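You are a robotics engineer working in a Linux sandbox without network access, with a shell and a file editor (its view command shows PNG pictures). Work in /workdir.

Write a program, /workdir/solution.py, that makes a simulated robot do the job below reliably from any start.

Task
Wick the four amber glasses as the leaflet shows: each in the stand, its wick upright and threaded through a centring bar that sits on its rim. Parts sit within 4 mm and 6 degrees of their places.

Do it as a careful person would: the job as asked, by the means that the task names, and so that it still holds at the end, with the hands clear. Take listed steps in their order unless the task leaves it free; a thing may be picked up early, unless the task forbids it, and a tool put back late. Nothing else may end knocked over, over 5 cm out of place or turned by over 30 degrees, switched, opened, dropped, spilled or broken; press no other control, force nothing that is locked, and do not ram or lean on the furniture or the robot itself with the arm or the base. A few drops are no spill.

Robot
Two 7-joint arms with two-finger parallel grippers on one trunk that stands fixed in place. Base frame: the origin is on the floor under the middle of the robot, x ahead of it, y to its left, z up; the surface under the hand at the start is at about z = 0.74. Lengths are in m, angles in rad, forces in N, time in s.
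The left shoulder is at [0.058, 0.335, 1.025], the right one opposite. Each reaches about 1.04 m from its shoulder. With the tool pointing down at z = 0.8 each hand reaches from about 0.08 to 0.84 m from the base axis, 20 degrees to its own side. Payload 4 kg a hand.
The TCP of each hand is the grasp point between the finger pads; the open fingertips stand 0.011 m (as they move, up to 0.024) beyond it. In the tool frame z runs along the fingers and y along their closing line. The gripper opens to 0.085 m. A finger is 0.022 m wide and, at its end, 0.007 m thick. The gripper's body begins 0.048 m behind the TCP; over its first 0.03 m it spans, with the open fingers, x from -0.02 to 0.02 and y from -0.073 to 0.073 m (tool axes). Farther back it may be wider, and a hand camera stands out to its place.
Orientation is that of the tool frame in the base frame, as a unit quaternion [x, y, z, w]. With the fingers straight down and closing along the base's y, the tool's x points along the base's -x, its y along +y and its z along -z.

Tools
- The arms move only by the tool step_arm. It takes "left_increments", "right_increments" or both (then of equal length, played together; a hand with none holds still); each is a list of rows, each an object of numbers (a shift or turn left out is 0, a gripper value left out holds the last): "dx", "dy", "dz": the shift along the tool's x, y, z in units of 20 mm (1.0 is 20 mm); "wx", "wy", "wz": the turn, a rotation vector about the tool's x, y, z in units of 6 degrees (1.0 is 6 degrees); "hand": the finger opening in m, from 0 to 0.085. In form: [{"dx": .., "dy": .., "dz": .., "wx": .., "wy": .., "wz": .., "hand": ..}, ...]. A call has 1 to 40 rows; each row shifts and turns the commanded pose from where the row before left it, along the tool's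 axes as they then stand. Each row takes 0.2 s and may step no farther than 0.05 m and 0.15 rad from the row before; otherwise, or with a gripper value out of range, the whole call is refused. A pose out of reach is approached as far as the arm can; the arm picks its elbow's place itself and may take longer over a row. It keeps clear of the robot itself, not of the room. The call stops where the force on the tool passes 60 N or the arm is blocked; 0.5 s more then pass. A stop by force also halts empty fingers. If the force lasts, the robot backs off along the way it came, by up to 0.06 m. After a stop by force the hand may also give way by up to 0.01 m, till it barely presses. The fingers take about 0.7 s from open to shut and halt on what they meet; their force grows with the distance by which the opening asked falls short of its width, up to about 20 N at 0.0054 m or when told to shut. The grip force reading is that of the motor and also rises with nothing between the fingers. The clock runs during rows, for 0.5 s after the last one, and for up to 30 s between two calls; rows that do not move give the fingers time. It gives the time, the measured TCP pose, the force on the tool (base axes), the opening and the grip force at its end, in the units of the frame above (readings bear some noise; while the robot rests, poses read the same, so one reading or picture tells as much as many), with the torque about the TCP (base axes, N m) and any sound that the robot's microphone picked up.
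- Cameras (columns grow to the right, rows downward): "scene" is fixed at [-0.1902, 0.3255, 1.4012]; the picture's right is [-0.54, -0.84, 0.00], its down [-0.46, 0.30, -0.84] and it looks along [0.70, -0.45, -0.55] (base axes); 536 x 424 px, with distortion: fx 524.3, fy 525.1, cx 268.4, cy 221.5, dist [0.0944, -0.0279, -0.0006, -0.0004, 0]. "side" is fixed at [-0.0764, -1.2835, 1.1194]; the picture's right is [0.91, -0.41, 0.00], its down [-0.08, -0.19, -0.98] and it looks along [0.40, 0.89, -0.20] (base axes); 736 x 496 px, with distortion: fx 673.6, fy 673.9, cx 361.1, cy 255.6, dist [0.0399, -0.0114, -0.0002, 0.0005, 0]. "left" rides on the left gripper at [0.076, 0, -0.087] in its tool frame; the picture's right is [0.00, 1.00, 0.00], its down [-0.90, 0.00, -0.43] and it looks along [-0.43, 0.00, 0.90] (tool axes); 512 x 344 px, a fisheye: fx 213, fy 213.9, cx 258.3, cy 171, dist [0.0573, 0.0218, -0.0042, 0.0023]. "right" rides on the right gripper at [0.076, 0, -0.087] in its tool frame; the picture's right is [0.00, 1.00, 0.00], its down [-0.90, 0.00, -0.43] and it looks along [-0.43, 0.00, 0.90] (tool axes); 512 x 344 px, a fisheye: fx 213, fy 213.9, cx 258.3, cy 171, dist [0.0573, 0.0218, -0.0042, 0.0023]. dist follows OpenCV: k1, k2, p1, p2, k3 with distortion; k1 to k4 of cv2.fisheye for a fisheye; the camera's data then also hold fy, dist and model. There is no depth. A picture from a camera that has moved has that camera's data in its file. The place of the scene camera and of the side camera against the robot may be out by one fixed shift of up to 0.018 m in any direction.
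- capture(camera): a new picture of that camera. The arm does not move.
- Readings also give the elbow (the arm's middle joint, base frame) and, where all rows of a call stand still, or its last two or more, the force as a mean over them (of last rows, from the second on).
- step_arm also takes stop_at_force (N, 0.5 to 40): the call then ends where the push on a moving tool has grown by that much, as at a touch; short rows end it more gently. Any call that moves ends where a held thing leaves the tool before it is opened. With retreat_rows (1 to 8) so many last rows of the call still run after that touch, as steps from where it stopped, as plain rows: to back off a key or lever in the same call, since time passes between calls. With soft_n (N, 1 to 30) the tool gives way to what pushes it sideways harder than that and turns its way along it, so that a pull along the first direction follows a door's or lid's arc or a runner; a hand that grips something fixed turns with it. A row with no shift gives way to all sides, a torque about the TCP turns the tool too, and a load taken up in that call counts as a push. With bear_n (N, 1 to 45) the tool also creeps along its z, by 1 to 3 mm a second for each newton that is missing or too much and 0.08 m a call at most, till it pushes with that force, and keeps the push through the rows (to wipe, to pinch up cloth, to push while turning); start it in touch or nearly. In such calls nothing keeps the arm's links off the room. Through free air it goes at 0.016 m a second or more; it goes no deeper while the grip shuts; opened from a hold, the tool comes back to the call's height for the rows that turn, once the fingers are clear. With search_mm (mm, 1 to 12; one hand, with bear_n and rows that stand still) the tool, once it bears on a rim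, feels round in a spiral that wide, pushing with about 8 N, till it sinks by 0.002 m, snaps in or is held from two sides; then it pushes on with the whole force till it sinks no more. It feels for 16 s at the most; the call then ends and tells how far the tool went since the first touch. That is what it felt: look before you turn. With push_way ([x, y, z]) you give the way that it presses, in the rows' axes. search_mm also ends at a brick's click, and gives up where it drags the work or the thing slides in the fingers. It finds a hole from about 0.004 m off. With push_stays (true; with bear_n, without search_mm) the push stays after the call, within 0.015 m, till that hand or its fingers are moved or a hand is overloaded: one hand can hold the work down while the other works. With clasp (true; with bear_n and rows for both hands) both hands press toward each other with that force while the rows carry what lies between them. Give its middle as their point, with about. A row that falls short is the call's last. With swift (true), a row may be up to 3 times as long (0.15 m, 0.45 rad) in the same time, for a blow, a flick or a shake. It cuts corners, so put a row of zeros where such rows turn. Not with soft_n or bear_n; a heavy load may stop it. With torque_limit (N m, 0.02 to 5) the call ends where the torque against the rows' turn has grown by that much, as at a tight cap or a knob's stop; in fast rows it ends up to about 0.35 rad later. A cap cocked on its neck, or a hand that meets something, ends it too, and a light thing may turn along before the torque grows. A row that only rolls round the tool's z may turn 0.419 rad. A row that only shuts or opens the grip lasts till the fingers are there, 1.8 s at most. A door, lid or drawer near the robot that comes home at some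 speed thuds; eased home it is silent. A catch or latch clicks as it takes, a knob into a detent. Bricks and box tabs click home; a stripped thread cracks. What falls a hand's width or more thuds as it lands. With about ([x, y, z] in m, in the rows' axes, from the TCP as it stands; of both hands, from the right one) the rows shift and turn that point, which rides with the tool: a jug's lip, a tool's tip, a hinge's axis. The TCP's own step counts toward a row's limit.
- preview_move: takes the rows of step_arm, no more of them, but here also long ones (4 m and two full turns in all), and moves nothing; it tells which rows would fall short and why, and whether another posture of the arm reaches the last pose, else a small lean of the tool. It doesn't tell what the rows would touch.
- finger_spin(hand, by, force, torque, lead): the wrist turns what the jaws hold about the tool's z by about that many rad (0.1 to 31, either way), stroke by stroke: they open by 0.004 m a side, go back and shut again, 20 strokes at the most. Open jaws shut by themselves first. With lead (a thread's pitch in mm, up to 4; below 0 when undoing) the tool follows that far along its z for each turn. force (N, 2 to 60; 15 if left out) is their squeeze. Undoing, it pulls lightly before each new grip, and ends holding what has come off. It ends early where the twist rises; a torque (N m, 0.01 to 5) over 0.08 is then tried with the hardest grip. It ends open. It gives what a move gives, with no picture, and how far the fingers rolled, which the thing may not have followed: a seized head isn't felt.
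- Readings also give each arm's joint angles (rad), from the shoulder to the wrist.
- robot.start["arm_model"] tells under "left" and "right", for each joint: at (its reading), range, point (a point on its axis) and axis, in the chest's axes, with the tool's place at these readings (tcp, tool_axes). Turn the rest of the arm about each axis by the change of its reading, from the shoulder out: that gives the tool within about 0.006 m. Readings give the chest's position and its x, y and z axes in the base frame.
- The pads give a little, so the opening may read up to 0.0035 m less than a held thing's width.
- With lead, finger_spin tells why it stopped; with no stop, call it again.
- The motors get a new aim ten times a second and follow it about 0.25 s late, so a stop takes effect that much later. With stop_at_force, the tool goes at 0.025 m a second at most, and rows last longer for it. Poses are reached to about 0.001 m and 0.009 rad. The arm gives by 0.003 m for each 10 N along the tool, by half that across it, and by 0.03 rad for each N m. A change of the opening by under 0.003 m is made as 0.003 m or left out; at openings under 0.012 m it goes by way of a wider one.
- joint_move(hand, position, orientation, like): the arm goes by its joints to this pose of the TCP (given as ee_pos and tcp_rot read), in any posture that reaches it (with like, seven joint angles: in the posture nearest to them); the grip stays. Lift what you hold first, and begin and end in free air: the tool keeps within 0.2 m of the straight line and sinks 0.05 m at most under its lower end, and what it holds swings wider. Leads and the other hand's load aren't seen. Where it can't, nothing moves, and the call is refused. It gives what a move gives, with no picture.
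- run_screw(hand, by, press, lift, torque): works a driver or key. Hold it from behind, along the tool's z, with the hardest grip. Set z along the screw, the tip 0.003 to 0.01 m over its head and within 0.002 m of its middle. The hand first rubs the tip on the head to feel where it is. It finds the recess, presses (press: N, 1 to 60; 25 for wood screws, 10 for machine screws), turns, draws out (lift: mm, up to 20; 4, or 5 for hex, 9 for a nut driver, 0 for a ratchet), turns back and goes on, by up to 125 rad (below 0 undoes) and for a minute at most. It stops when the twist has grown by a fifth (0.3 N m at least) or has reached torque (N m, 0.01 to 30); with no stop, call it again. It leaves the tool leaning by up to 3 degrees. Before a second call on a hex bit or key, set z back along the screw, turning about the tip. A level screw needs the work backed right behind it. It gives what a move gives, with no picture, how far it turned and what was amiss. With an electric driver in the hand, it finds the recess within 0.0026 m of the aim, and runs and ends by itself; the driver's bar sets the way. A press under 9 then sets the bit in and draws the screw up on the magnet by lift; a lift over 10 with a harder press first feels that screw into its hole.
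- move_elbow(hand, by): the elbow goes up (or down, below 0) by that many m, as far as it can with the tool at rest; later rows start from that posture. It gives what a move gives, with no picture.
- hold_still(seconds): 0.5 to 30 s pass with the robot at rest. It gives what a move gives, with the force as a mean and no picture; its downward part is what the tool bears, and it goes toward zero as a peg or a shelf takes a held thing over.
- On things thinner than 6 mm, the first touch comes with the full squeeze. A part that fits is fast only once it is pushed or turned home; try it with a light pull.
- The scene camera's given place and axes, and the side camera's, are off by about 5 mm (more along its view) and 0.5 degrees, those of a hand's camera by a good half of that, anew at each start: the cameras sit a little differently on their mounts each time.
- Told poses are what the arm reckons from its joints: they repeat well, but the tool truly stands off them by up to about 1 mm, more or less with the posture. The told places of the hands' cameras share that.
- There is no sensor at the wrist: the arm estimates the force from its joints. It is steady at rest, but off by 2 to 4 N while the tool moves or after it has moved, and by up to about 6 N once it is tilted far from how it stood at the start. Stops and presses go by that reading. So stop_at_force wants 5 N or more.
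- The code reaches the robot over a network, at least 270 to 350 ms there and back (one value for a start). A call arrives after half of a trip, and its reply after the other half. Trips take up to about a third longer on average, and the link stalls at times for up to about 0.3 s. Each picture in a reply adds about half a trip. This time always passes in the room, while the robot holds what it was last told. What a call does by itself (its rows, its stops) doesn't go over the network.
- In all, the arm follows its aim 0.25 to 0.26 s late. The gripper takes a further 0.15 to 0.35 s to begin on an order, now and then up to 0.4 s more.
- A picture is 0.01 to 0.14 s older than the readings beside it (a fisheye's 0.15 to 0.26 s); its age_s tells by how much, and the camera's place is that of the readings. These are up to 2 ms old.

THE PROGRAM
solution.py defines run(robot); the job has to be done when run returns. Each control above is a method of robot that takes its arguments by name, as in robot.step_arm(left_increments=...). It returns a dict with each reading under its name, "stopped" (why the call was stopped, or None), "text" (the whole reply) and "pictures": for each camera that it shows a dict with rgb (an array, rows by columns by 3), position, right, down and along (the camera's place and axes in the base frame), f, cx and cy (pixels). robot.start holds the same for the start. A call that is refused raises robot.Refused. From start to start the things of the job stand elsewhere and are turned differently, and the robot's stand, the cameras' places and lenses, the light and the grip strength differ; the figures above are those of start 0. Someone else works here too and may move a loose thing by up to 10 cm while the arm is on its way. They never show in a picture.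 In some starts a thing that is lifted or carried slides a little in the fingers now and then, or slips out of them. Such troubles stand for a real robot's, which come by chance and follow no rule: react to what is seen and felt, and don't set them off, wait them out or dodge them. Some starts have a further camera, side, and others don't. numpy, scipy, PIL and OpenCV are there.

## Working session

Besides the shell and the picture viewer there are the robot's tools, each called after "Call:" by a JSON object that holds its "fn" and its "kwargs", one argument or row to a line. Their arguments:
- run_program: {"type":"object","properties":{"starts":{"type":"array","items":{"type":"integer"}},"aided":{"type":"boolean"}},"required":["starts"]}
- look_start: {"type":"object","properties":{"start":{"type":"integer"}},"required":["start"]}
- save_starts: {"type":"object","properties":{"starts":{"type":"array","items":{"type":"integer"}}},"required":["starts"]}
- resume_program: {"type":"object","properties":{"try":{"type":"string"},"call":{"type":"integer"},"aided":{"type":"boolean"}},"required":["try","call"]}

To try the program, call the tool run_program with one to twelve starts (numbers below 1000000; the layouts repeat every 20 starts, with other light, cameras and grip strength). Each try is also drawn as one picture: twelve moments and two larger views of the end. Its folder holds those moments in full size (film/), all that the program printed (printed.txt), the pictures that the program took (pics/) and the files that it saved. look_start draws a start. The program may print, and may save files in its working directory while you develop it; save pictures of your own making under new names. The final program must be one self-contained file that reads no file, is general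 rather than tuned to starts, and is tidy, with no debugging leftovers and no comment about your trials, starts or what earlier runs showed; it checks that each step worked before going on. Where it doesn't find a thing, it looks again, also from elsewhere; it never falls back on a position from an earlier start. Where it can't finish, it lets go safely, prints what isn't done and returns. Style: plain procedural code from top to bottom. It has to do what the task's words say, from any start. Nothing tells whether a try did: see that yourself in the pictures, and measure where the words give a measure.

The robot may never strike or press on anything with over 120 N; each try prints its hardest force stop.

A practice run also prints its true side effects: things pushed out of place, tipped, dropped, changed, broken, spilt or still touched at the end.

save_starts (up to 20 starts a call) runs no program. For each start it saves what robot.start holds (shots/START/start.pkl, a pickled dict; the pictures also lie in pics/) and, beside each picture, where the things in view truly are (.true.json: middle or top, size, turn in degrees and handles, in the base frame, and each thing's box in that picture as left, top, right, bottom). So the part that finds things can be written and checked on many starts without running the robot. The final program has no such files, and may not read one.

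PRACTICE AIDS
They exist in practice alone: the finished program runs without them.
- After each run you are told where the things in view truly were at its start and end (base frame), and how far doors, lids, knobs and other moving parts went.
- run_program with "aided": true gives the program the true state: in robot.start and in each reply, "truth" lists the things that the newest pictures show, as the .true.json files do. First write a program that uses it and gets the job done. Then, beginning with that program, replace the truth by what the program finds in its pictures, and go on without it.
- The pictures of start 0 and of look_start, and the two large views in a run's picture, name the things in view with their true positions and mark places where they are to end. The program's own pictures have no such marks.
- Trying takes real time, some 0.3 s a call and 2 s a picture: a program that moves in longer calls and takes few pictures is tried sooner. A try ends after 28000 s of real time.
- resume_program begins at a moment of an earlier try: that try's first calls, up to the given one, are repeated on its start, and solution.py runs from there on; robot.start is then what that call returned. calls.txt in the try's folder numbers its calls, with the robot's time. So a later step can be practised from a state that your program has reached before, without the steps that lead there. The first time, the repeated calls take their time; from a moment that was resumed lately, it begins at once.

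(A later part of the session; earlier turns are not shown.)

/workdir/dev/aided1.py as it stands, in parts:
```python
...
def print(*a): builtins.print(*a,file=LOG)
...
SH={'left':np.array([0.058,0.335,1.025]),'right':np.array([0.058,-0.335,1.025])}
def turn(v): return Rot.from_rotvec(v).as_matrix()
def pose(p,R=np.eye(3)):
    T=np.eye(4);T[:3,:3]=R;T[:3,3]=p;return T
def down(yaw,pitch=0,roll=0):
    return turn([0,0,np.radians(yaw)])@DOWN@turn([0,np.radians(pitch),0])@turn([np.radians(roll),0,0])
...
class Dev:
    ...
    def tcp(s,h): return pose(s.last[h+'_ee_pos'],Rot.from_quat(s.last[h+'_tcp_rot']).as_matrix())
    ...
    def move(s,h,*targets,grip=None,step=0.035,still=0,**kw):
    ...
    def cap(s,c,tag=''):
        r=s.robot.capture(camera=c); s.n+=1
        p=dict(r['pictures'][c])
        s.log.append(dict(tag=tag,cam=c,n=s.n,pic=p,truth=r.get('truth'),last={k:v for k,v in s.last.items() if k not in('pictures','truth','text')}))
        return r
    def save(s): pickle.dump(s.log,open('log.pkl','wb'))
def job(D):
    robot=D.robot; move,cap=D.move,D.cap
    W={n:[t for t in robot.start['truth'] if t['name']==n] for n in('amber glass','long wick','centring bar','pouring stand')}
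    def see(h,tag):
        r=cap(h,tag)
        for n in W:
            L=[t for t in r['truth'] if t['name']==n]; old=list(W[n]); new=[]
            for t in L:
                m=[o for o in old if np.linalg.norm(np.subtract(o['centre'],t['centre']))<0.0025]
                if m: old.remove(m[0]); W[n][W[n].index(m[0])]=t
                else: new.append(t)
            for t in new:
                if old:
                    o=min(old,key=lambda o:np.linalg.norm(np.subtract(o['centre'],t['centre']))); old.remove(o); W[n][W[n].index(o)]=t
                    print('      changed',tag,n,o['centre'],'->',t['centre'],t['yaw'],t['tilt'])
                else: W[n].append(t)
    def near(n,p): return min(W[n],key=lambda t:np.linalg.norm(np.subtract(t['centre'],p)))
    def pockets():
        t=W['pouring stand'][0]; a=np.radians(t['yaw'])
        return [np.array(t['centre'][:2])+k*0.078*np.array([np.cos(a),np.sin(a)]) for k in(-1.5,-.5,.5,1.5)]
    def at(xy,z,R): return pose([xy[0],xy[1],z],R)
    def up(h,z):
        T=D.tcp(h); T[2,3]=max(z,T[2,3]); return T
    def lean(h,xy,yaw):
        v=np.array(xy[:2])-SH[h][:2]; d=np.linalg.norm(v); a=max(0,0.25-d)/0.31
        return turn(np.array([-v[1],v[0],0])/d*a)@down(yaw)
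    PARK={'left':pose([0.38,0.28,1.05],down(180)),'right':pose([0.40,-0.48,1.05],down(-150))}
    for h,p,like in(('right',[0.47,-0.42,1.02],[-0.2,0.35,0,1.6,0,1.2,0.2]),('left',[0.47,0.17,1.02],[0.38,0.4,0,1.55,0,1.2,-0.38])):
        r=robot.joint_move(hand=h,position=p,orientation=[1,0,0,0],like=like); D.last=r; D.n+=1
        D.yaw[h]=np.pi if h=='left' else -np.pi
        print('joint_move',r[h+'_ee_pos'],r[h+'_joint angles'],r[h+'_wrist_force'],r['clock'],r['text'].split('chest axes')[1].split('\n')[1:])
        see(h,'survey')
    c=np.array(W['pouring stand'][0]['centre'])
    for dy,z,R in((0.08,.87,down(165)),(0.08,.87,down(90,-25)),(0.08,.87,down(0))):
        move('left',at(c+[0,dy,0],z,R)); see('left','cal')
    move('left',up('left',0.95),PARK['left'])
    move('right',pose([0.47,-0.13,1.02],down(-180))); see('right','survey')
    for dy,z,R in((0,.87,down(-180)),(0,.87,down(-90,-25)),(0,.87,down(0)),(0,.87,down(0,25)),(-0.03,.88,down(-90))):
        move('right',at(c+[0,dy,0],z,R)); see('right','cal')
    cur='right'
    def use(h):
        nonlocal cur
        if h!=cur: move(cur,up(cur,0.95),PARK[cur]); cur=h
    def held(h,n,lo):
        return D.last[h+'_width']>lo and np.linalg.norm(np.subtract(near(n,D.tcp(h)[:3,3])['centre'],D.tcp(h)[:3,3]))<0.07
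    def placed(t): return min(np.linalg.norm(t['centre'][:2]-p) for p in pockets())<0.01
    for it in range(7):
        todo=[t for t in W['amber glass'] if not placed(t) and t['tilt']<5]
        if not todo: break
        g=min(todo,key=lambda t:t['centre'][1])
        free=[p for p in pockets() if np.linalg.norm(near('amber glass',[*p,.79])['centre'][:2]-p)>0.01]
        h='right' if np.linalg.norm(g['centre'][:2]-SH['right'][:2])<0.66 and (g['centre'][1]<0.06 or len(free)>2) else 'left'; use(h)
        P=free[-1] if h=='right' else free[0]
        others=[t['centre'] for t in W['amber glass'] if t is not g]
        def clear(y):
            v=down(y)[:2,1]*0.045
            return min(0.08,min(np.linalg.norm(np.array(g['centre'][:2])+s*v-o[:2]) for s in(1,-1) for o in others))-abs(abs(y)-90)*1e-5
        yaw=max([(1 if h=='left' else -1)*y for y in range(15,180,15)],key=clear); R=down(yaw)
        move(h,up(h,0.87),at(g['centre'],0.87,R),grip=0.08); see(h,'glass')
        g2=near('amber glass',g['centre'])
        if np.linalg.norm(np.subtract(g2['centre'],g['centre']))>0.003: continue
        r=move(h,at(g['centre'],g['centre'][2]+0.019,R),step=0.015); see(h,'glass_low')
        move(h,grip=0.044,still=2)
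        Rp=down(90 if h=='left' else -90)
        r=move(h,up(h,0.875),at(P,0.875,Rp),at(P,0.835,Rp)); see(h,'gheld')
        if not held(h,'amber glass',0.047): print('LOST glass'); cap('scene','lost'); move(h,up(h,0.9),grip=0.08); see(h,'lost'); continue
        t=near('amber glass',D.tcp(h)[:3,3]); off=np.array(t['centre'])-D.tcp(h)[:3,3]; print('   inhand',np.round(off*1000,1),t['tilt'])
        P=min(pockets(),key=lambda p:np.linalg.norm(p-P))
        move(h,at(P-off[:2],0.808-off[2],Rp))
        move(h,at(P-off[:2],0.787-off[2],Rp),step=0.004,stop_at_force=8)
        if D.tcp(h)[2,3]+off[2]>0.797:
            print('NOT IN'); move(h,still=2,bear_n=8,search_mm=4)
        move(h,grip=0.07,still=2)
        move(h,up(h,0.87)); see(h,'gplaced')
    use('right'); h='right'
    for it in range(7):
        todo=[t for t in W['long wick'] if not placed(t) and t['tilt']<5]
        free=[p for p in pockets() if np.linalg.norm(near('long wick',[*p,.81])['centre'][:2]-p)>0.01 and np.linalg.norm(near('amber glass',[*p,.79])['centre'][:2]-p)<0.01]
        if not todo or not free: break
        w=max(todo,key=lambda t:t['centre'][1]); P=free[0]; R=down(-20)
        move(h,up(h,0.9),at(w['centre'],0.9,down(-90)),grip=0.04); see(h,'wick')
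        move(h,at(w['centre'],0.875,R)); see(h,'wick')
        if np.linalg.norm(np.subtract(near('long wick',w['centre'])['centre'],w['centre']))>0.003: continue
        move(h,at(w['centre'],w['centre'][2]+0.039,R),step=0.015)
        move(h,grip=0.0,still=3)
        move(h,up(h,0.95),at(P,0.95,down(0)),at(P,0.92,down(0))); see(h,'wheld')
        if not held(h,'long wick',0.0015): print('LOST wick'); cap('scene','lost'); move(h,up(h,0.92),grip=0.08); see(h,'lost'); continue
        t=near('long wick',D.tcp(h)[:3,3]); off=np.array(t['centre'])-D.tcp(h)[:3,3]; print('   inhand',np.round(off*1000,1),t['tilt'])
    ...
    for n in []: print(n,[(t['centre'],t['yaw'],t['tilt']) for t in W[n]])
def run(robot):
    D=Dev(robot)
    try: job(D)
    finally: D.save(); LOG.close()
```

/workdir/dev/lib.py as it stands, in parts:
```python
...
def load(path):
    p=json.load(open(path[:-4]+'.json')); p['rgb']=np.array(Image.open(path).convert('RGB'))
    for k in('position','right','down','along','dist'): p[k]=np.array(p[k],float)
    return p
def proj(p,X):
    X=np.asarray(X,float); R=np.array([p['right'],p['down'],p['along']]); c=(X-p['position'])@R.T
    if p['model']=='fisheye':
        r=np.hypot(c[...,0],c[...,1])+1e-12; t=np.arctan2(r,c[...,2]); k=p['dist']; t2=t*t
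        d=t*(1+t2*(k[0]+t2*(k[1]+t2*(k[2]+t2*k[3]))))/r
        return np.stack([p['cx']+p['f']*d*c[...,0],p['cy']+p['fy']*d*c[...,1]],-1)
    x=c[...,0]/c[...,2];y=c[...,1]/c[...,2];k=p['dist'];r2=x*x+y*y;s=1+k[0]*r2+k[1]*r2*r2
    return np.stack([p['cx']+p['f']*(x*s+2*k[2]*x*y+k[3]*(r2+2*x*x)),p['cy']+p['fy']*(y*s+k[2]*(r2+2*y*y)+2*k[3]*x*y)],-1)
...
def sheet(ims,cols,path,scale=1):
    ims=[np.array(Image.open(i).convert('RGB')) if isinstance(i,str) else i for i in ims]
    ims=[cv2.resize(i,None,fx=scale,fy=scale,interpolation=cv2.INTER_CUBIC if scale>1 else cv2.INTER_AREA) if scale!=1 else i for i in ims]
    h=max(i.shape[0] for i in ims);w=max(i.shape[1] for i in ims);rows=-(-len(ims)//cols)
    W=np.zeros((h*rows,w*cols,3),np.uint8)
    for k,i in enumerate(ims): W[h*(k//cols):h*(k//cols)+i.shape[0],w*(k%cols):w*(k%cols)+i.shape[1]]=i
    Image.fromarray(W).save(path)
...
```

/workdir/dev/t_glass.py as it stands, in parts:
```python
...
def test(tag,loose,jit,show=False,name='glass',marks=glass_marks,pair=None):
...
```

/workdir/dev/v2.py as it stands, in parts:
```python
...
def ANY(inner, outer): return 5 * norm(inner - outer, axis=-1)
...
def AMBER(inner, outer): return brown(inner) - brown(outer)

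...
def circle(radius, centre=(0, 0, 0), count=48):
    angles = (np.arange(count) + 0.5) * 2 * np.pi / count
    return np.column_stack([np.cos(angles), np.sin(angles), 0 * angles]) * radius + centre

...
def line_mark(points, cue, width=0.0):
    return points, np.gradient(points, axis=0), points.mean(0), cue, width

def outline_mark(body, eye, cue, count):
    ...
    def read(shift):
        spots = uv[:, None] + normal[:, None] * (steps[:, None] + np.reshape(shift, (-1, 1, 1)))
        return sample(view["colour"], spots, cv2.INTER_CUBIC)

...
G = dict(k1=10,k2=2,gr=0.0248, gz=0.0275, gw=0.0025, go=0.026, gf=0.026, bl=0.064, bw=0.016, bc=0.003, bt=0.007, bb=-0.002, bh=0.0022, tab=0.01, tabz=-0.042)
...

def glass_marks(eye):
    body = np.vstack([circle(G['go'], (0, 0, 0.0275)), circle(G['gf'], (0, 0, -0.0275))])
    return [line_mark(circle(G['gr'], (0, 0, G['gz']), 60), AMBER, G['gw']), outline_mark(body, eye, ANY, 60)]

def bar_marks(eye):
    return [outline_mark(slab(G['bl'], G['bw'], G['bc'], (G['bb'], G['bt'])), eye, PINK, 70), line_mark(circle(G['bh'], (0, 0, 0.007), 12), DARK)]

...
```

View /workdir/v/a.png

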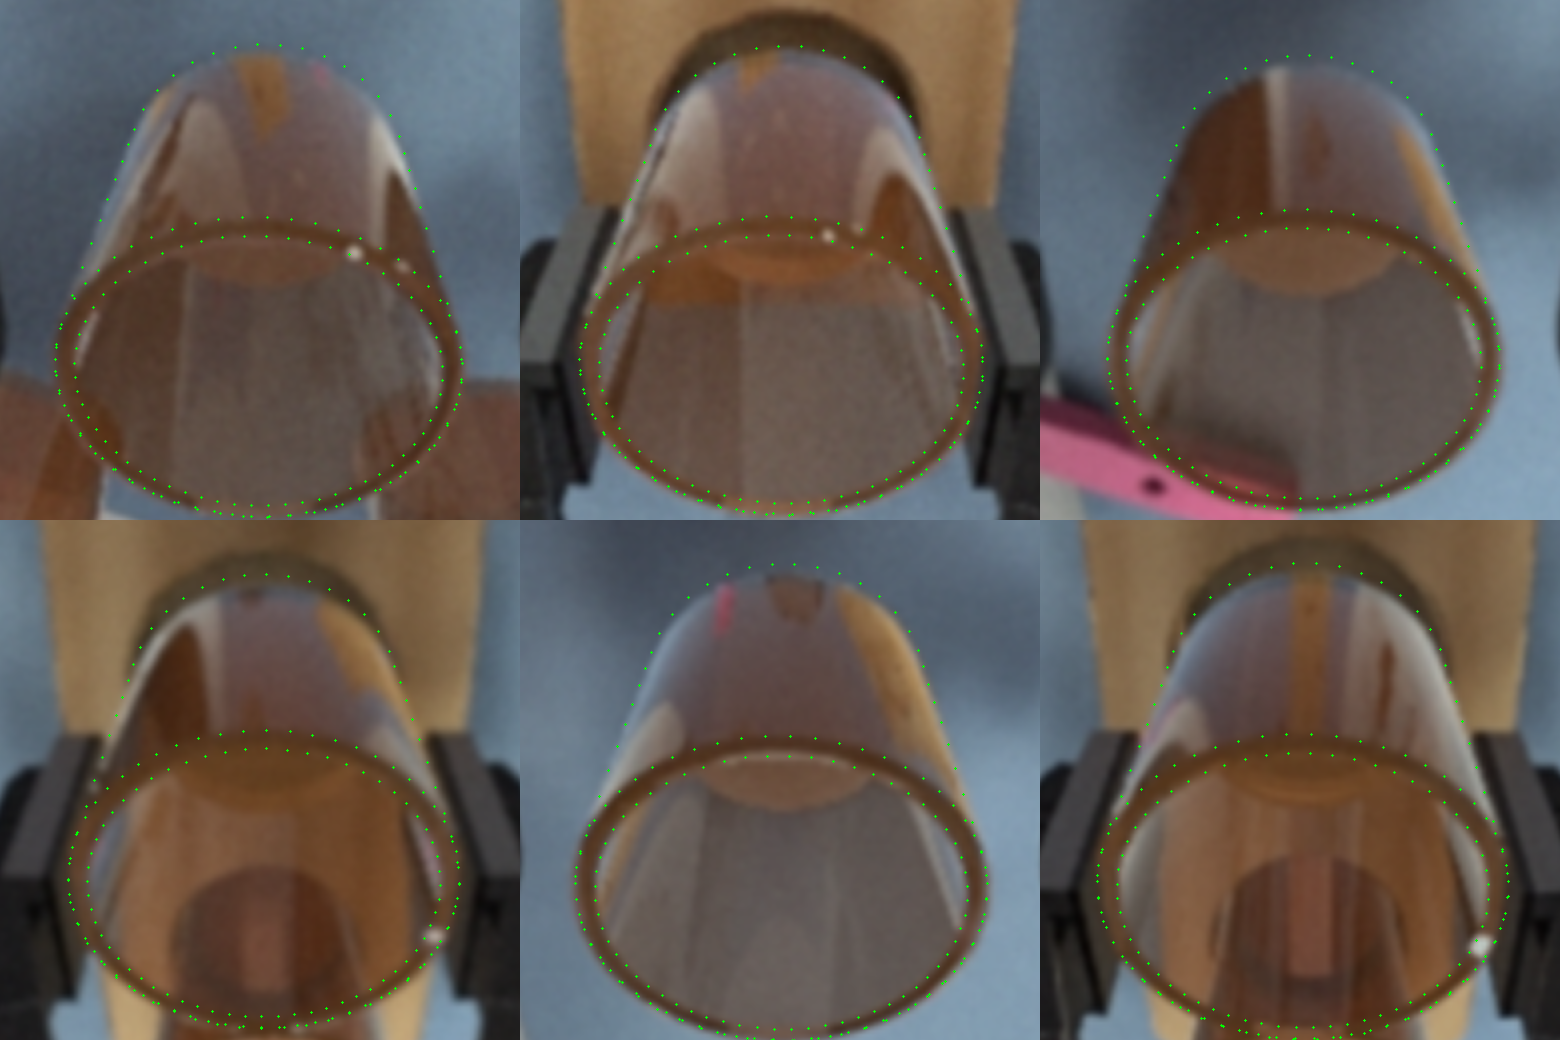

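```bash
cd /workdir; python - <<'E'
s=open('dev/v2.py').read()
a=s.index('def glass_marks'); b=s.index('def bar_marks')
s=s[:a]+'''def OUT(a,b): return AMBER(b,a)
G.update(k1=12,k2=1.2,go=.0258,gz=.0273,gi=.0233,gf=.0235)
def glass_marks(eye):
    outer = circle(G['go'], (0, 0, G['gz']))
    return [line_mark(outer, AMBER), line_mark(circle(G['gi'], (0, 0, G['gz'])), OUT), outline_mark(np.vstack([outer, circle(G['gf'], (0, 0, -0.0275))]), eye, ANY, 40)]

'''+s[b:]
open('dev/v2.py','w').write(s)
E
cat > dev/t2.py <<'E'
from t_glass import *
j=np.array([.002,.002,.002,0,0,0])
for gf in(.023,.0237):
    G['gf']=gf
    test('glass',[.01,.01,.01,.1,.1,0],j)
    test('glass_low',[.01,.01,.01,.1,.1,0],j)
    test('gheld',[.01,.01,.01,0,.1,0],j)
    test('gplaced',[.01,.01,.01,.1,.1,0],j)
print('bar')
j=np.array([.002,.002,.001,0,0,0.03])
kw=dict(name='bar',marks=bar_marks)
test('bar',[.01,.01,.01,.1,.1,.2],j,**kw)
test('bar',[.01,.01,.01,.1,.1,.2],j,pair='bar',**kw)
test('bplaced',[.01,.01,.01,.1,.1,.2],j,**kw)
test('bheld',[.01,.01,.01,0,.1,.2],j,show=True,**kw)
print('wick')
j=np.array([.001,.001,.001,0,0,0.0])
kw=dict(name='wick',marks=wick_marks)
test('wick',[.01,.01,.01,.1,.1,0],j,pair='wick',**kw)
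test('wplaced',[.01,.01,.01,.1,.1,0],j,pair='wplaced',**kw)
test('wheld',[.01,.01,.01,0,.01,0],j,**kw)
E
python dev/t2.py
```

```text
glass     49 mean [-0.03 -0.1   0.84  0.11  0.29  0.    0.78  0.07 -0.05] std [0.93 0.88 0.59 0.85 0.73 0.  ] max [2.3 1.8 1.3 1.4 1.4 0. ] min match 0.68
glass_low 49 mean [-0.25  0.08 -0.1   0.21 -0.06  0.    0.7   0.12 -0.11] std [0.88 0.88 0.57 0.47 0.31 0.  ] max [2.  1.8 1.4 1.3 0.8 0. ] min match 0.52
gheld     47 mean [ 0.51  0.15 -0.84  0.    0.46  0.    0.56  0.03 -0.09] std [0.83 0.95 0.63 0.   1.09 0.  ] max [1.7 2.  2.3 0.  5.7 0. ] min match 0.24
gplaced   48 mean [ 0.52  0.03 -0.05 -0.08  0.28  0.    0.72  0.06 -0.05] std [0.85 0.85 0.53 1.16 0.45 0.  ] max [1.7 1.7 1.5 1.8 1.3 0. ] min match 0.62
glass     49 mean [-0.33 -0.08  1.09  0.15  0.04  0.    0.79  0.07 -0.05] std [0.86 0.87 0.55 0.41 0.58 0.  ] max [2.2 1.7 1.3 0.8 1.7 0. ] min match 0.68
glass_low 49 mean [-0.45  0.1  -0.02  0.07 -0.23  0.    0.71  0.12 -0.1 ] std [0.78 0.88 0.48 0.67 0.44 0.  ] max [1.8 1.8 1.5 4.2 1.9 0. ] min match 0.51
gheld     47 mean [-0.12  0.22 -0.26 -0.    0.39  0.    0.57  0.05 -0.08] std [0.93 1.06 1.63 0.   1.13 0.  ] max [ 2.4  3.1 10.   0.   5.8  0. ] min match 0.17
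gplaced   48 mean [ 0.29  0.07  0.09  0.04 -0.11  0.    0.72  0.05 -0.03] std [0.87 0.83 0.76 0.9  0.97 0.  ] max [1.7 1.7 3.  2.  6.3 0. ] min match 0.22
bar
bar       92 mean [-0.87  0.19  1.44 -0.01  0.22 -0.05  0.85 -0.03 -0.12] std [1.06 0.56 1.99 1.04 2.06 0.55] max [2.7 1.2 5.4 4.  5.5 1.4] min match 0.73
bar       46 mean [-0.6   0.23  0.91  0.1  -0.   -0.09  0.82 -0.03 -0.02] std [0.79 0.57 1.37 1.79 1.72 0.49] max [2.1 1.3 4.3 6.3 4.  1. ] min match 0.72
bplaced   44 mean [-0.81  0.25  1.21  0.08  0.27 -0.01  0.72 -0.01 -1.13] std [0.81 0.5  0.9  0.75 1.77 0.37] max [1.6 1.2 2.5 2.4 4.8 0.9] min match 0.59
bheld     40 mean [-1.12  0.15  1.25 -0.    0.04 -0.13  0.5   0.02  0.26] std [1.18 0.44 0.87 0.02 1.3  0.49] max [5.3 1.  1.9 0.1 5.6 1. ] min match 0.31
wick
wick      45 mean [-0.05  0.21  0.04  0.26  0.01  0.    0.73  0.   -0.06] std [0.45 0.46 1.19 0.37 0.37 0.  ] max [0.9 1.  3.3 1.  1.5 0. ] min match 0.59
wplaced   44 mean [-0.09  0.08 -0.33 -0.11  0.08  0.    0.76 -0.01 -0.07] std [0.54 0.47 0.97 0.21 0.42 0.  ] max [1.1 1.1 2.7 0.5 2.4 0. ] min match 0.63
wheld     45 mean [ 0.09  0.16 -1.18 -0.   -0.    0.    0.56 -0.03 -0.04] std [1.36 0.52 1.32 0.   0.   0.  ] max [3.9 1.1 3.7 0.  0.  0. ] min match 0.39
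```

View /workdir/v/a.png

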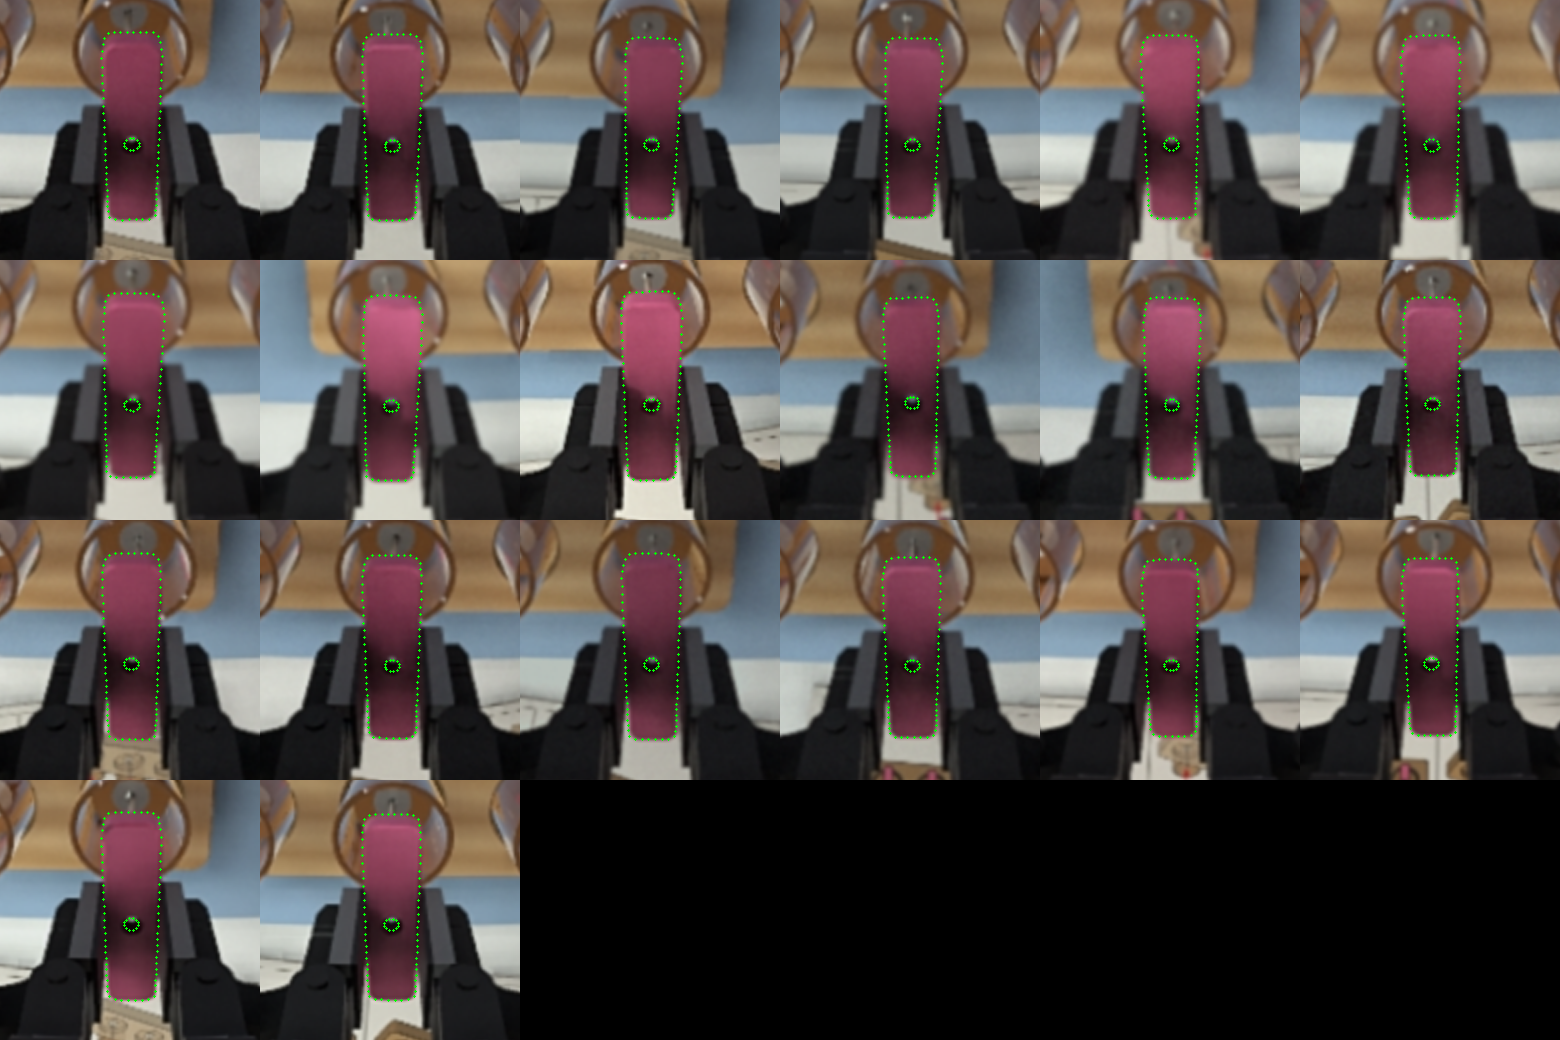

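```bash
cd /workdir; ls runs/002_start18 runs/002_start18/pics | head -40; python -c "
import sys; sys.path.insert(0,'dev')
from lib import *
ims=[]
for f in sorted(glob.glob('runs/002_start18/pics/*right.png')):
    p=load(f); u=proj(p,[0.592,-0.433,0.747]); d=np.linalg.norm(p['position']-[0.592,-0.433,0.747])
    if d<0.3 and 40<u[0]<470 and 30<u[1]<300:
        ims.append(cv2.getRectSubPix(p['rgb'],(130,130),(float(u[0]),float(u[1])))); print(f,round(d,3))
sheet(ims[:8],4,'v/a.png',3)
"
```

```text
runs/002_start18:
pics

runs/002_start18/pics:
000_left.json
000_left.png
000_right.json
000_right.png
000_scene.json
000_scene.png
000_side.json
000_side.pngTraceback (most recent call last):
  File "<string>", line 9, in <module>
    sheet(ims[:8],4,'v/a.png',3)
    ~~~~~^^^^^^^^^^^^^^^^^^^^^^^
  File "/workdir/dev/lib.py", line 24, in sheet
    h=max(i.shape[0] for i in ims);w=max(i.shape[1] for i in ims);rows=-(-len(ims)//cols)
ValueError: max() iterable argument is empty
```

View /workdir/v/a.png

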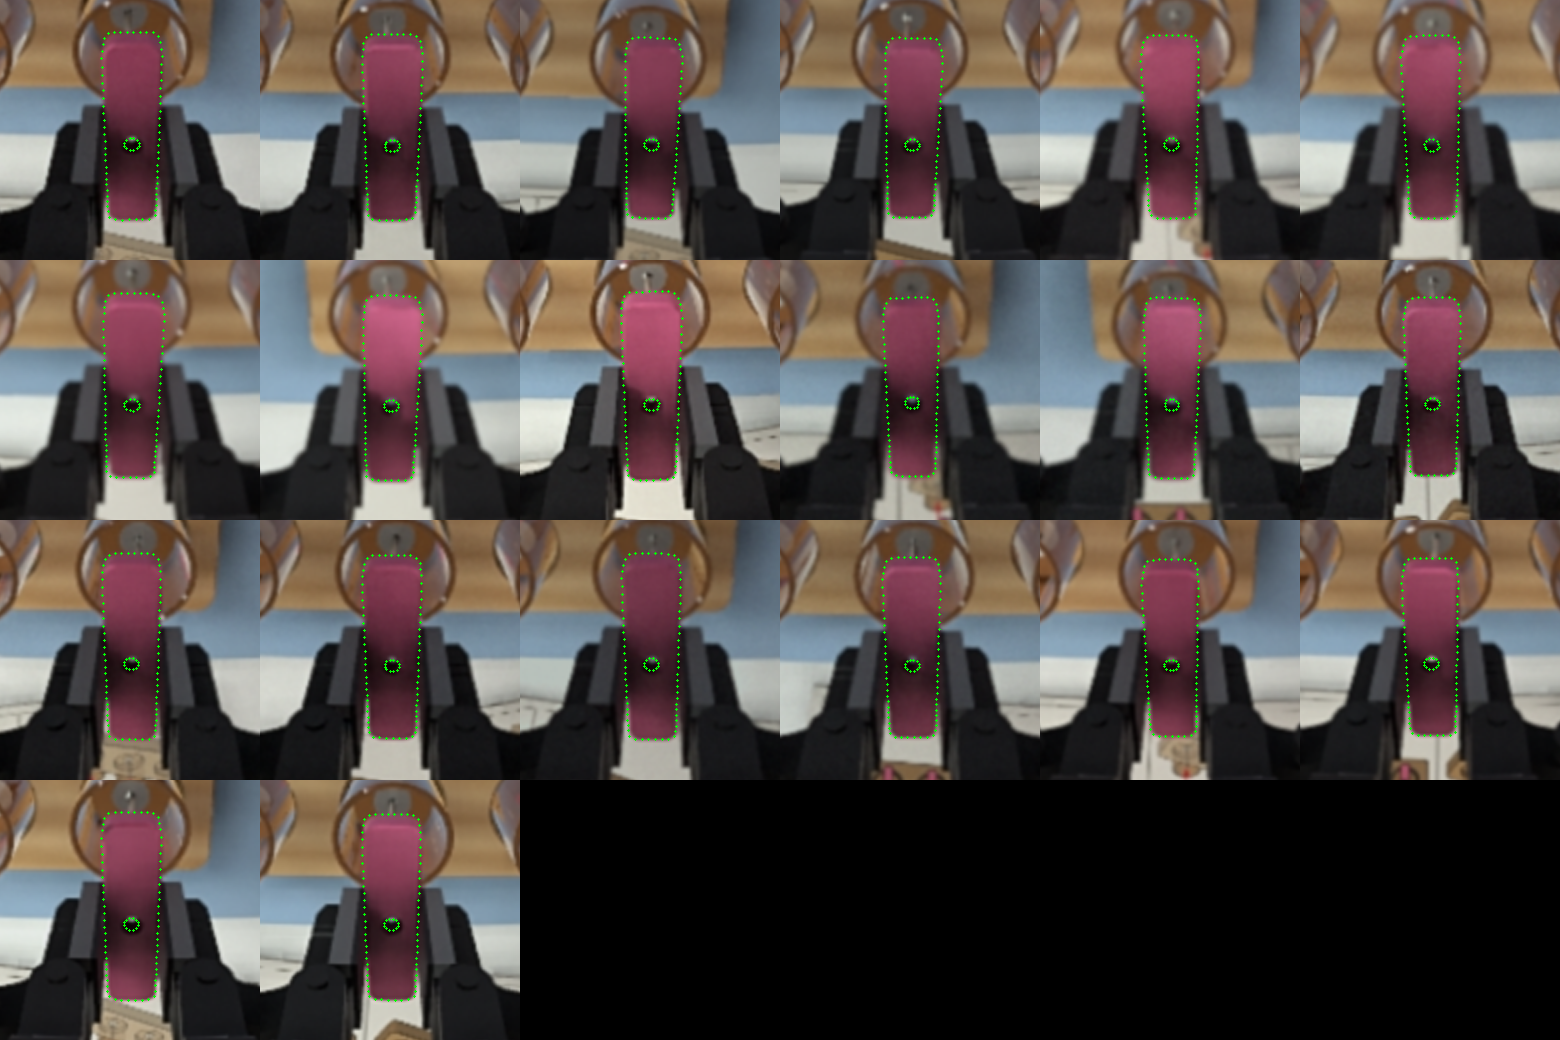

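```bash
cd /workdir; python - <<'E'
import json
for s in (18,19,13,7,2,3,10,14):
    import pickle
    T=pickle.load(open(f'shots/{s}/start.pkl','rb'))
    import glob
    A={}
    for f in glob.glob(f'shots/{s}/pics/*.true.json'):
        j=json.load(open(f)); j=j if isinstance(j,list) else j.get('things',j)
        for t in j: A[(t['name'],tuple(t['centre']))]=t
    print(s,[(t['name'][-5:],t['centre'],t['yaw'],t['tilt']) for t in A.values() if t['tilt']>3 and 'leaf' not in t['name'] or 'stand' in t['name']],[ (t['name'],t['centre'],t['size']) for t in A.values() if 'leaf' in t['name']])
E
python - <<'E'
s=open('/workdir/dev/aided1.py').read()
a=s.index('def job(D):'); b=s.index('def run(robot):')
job='''def job(D):
    robot=D.robot; move,cap=D.move,D.cap
    W={n:[t for t in robot.start['truth'] if t['name']==n] for n in('amber glass','long wick','centring bar','pouring stand')}
    def at(xy,z,R): return pose([xy[0],xy[1],z],R)
    def up(h,z):
        T=D.tcp(h); T[2,3]=max(z,T[2,3]); return T
    def lean(h,xy,yaw):
        v=np.array(xy[:2])-SH[h][:2]; d=np.linalg.norm(v); a=max(0,0.26-d)/0.31
        return turn(np.array([-v[1],v[0],0])/d*a)@down(yaw)
    PARK={'left':pose([0.38,0.28,1.05],down(180)),'right':pose([0.40,-0.48,1.05],down(-150))}
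    for h,p,like in(('right',[0.47,-0.42,1.02],[-0.2,0.35,0,1.6,0,1.2,0.2]),('left',[0.47,0.17,1.02],[0.38,0.4,0,1.55,0,1.2,-0.38])):
        r=robot.joint_move(hand=h,position=p,orientation=[1,0,0,0],like=like); D.last=r; D.n+=1
        D.yaw[h]=np.pi if h=='left' else -np.pi
        cap(h,'survey')
    c=np.array(W['pouring stand'][0]['centre'])
    for y in(0.27,0.1):
        move('left',pose([0.38,y,1.0],down(0,25))); cap('left','survey')
    for dy,z,R in((0.08,.87,down(0)),(0.08,.87,down(90,-25)),(0.08,.87,down(165))):
        move('left',at(c+[0,dy,0],z,R)); cap('left','cal')
    move('left',up('left',0.95),PARK['left'])
    for y in(-0.55,-0.37,-0.19,-0.01):
        move('right',pose([0.38,y,1.0],down(0,25))); cap('right','survey')
    for dy,z,R in((0,.87,down(0,25)),(0,.87,down(0)),(0,.87,down(-90,-25)),(-0.03,.88,down(-90)),(0,.87,down(-180))):
        move('right',at(c+[0,dy,0],z,R)); cap('right','cal')
    h='right'
    def looks(p,tag,z=0.85,yaws=(-20,-110,-200)):
        for yaw in yaws:
            R=lean(h,p,yaw)
            move(h,up(h,0.9),pose(np.array([p[0],p[1],0.76])-R[:,2]*0.14,R),pose(np.array([p[0],p[1],0.76])-R[:,2]*(z-0.76),R)); r=cap(h,tag)
        return r
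    for t in W['amber glass']+W['centring bar']:
        if 3<t['tilt']<90 and np.linalg.norm(t['centre'][:2]-SH[h][:2])<0.7: looks(t['centre'],'tilted',0.87)
    spot=np.array([c[0]-0.125,c[1]+0.06])
    allc=np.array([t['centre'][:2] for n in W for t in W[n] if 'stand' not in n])
    spots=[np.array([c[0]-dx,y]) for dx in(0.11,0.13,0.15) for y in np.arange(-0.3,0.05,0.02)]
    spot=max(spots,key=lambda s:np.linalg.norm(allc-s,axis=1).min())
    for b in W['centring bar']:
        if b['tilt']<90: continue
        looks(b['centre'],'flipped',0.83,(-110,-200) if b['centre'][0]>0.5 else (-20,-110,-200))
        yaw=b['yaw']%180-180; R0=down(yaw); e=R0[:,0]*0.019
        side=1 if (e[0]>0)==(b['centre'][0]>0.5) else -1
        v=np.array(b['centre'][:2])-SH[h][:2]; d=np.linalg.norm(v); a=max(0,0.25-d)/0.31
        sgn=np.sign(R0[:2,0]@v); R=R0@turn([0,-sgn*a,0]); print('lean',a,R[:,2],'side',side,R0[:,0])
        tip=np.array(b['centre'])+side*e+[0,0,-0.005+0.011*np.sin(a)]
        G=pose(tip-R[:,2]*0.024,R)
        move(h,up(h,0.88),G@pose([0,0,-0.1]),grip=0.028); move(h,G@pose([0,0,-0.02])); move(h,G,step=0.01,stop_at_force=8); cap(h,'flip_low')
        move(h,grip=0.008,still=3)
        held=np.linalg.inv(D.tcp(h))@pose(b['centre'],R0)
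        move(h,up(h,0.9),pose([0.36,-0.2,0.95],down(-90))); cap(h,'flip_held')
        Rb=np.array([[0,1,0],[0,0,1],[1,0,0.]])
        B=pose([0.36,-0.05,0.95],Rb)
        r=move(h,B@np.linalg.inv(held)); r=cap(h,'flip_shown'); print([t for t in r['truth'] if 'bar' in t['name'] and t['centre'][2]>0.85])
        B=D.tcp(h)@held
        T=B@pose([-side*0.019,0,-0.0015+0.024],np.diag([1,-1,-1.]))
        move('left',T@pose([0,0,-0.1]),grip=0.035); cap('left','flip_shown'); cap('scene','hand')
        move('left',T@pose([0,0,-0.03])); cap('left','flip_shown')
        move('left',T,step=0.01,stop_at_force=8); cap('left','flip_both'); cap(h,'flip_both'); cap('scene','hand')
        r=move('left',grip=0.008,still=3); print(r['right_wrist_force'])
        move(h,grip=0.035,still=3); move(h,D.tcp(h)@pose([0,0,-0.08])); cap('left','flip_taken')
        move(h,PARK[h])
        move('left',at(spot,0.88,down(90))); cap('left','flip_taken')
        move('left',at(spot,0.79,down(90))); move('left',at(spot,0.77,down(90)),step=0.004,stop_at_force=6); move('left',grip=0.035,still=3)
        move('left',up('left',0.9)); r=cap('left','flip_done'); print([t for t in r['truth'] if 'bar' in t['name']])
        move('left',PARK['left'])
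        return
    for name,dz,opening,grip,tilt,low in(('long wick',0.039,0.04,0,-65,0.80),('centring bar',0.0225,0.035,0.008,-60,0.80),('amber glass',0.019,0.08,0.044,-62,0.80)):
        C=[t for t in W[name] if t['tilt']<3 and 0.27<np.linalg.norm(t['centre'][:2]-SH[h][:2])<0.68]
        t=max(C,key=lambda t:np.sort(np.linalg.norm(allc-t['centre'][:2],axis=1))[1])
        spot=max(spots,key=lambda s:np.linalg.norm(allc-s,axis=1).min()); allc=np.vstack([allc,spot])
        yaw=-20
        if 'bar' in name: yaw=(t['yaw']+90)%180-180; opening,grip,dz=0.085,0.056,0.0165
        move(h,up(h,0.9),at(t['centre'],0.9,down(yaw)),grip=opening); move(h,at(t['centre'],t['centre'][2]+dz,down(yaw)),step=0.015); move(h,grip=grip,still=3)
        R=down(-90,tilt); print(R[:,2],R[:,0])
        if R[2,0]<0: R=down(-90,-tilt)
        move(h,up(h,0.92),at(spot,0.92,R)); move(h,at(spot,low+0.02,R)); move(h,at(spot,0.775,R),step=0.004,stop_at_force=6); move(h,grip=0.085,still=4)
        move(h,D.tcp(h)@pose([0,0,-0.03])); move(h,up(h,0.92))
        r=looks(spot,'lying '+name,0.87); print(name,[t for t in r['truth'] if t['name']==name])
    for y in(-0.01,-0.19,-0.37,-0.55):
        move('right',up(h,0.95),pose([0.38,y,1.0],down(0,25))); cap('right','survey2')
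'''
open('/workdir/solution.py','w').write(s[:a]+job+s[b:])
E
cp solution.py dev/aided2.py
```

```text
18 [('g bar', [0.592, -0.433, 0.747], 102.0, 180), ('stand', [0.468, -0.17, 0.763], -90.0, 0)] [('candle batch leaflet', [0.721, -0.162, 0.873], [0.42, 0.193, 0.265])]
19 [('g bar', [0.206, -0.343, 0.747], 103.0, 180), ('stand', [0.468, -0.17, 0.763], -90.0, 0)] [('candle batch leaflet', [0.704, -0.174, 0.873], [0.42, 0.193, 0.265])]
13 [('glass', [0.492, 0.242, 0.774], -158.0, 25), ('g bar', [0.353, -0.097, 0.753], 154.0, 12), ('stand', [0.568, -0.17, 0.763], -90.0, 0)] [('candle batch leaflet', [0.802, -0.204, 0.873], [0.42, 0.193, 0.265])]
7 [('glass', [0.575, 0.141, 0.774], 81.0, 25), ('stand', [0.468, -0.17, 0.763], -90.0, 0)] [('candle batch leaflet', [0.699, -0.235, 0.873], [0.42, 0.193, 0.265])]
2 [('g bar', [0.619, -0.504, 0.752], -55.0, 15), ('stand', [0.518, -0.17, 0.763], -90.0, 0)] [('candle batch leaflet', [0.776, -0.149, 0.873], [0.42, 0.193, 0.265])]
3 [('g bar', [0.67, -0.491, 0.752], 135.0, 15), ('stand', [0.568, -0.17, 0.763], -90.0, 0)] []
10 [('g bar', [0.568, -0.459, 0.752], 46.0, 15), ('stand', [0.468, -0.17, 0.763], -90.0, 0)] [('candle batch leaflet', [0.705, -0.196, 0.873], [0.42, 0.193, 0.265])]
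14 [('g bar', [0.615, -0.509, 0.752], -41.0, 16), ('stand', [0.518, -0.17, 0.763], -90.0, 0)] [('candle batch leaflet', [0.764, -0.154, 0.873], [0.42, 0.193, 0.265])]
```

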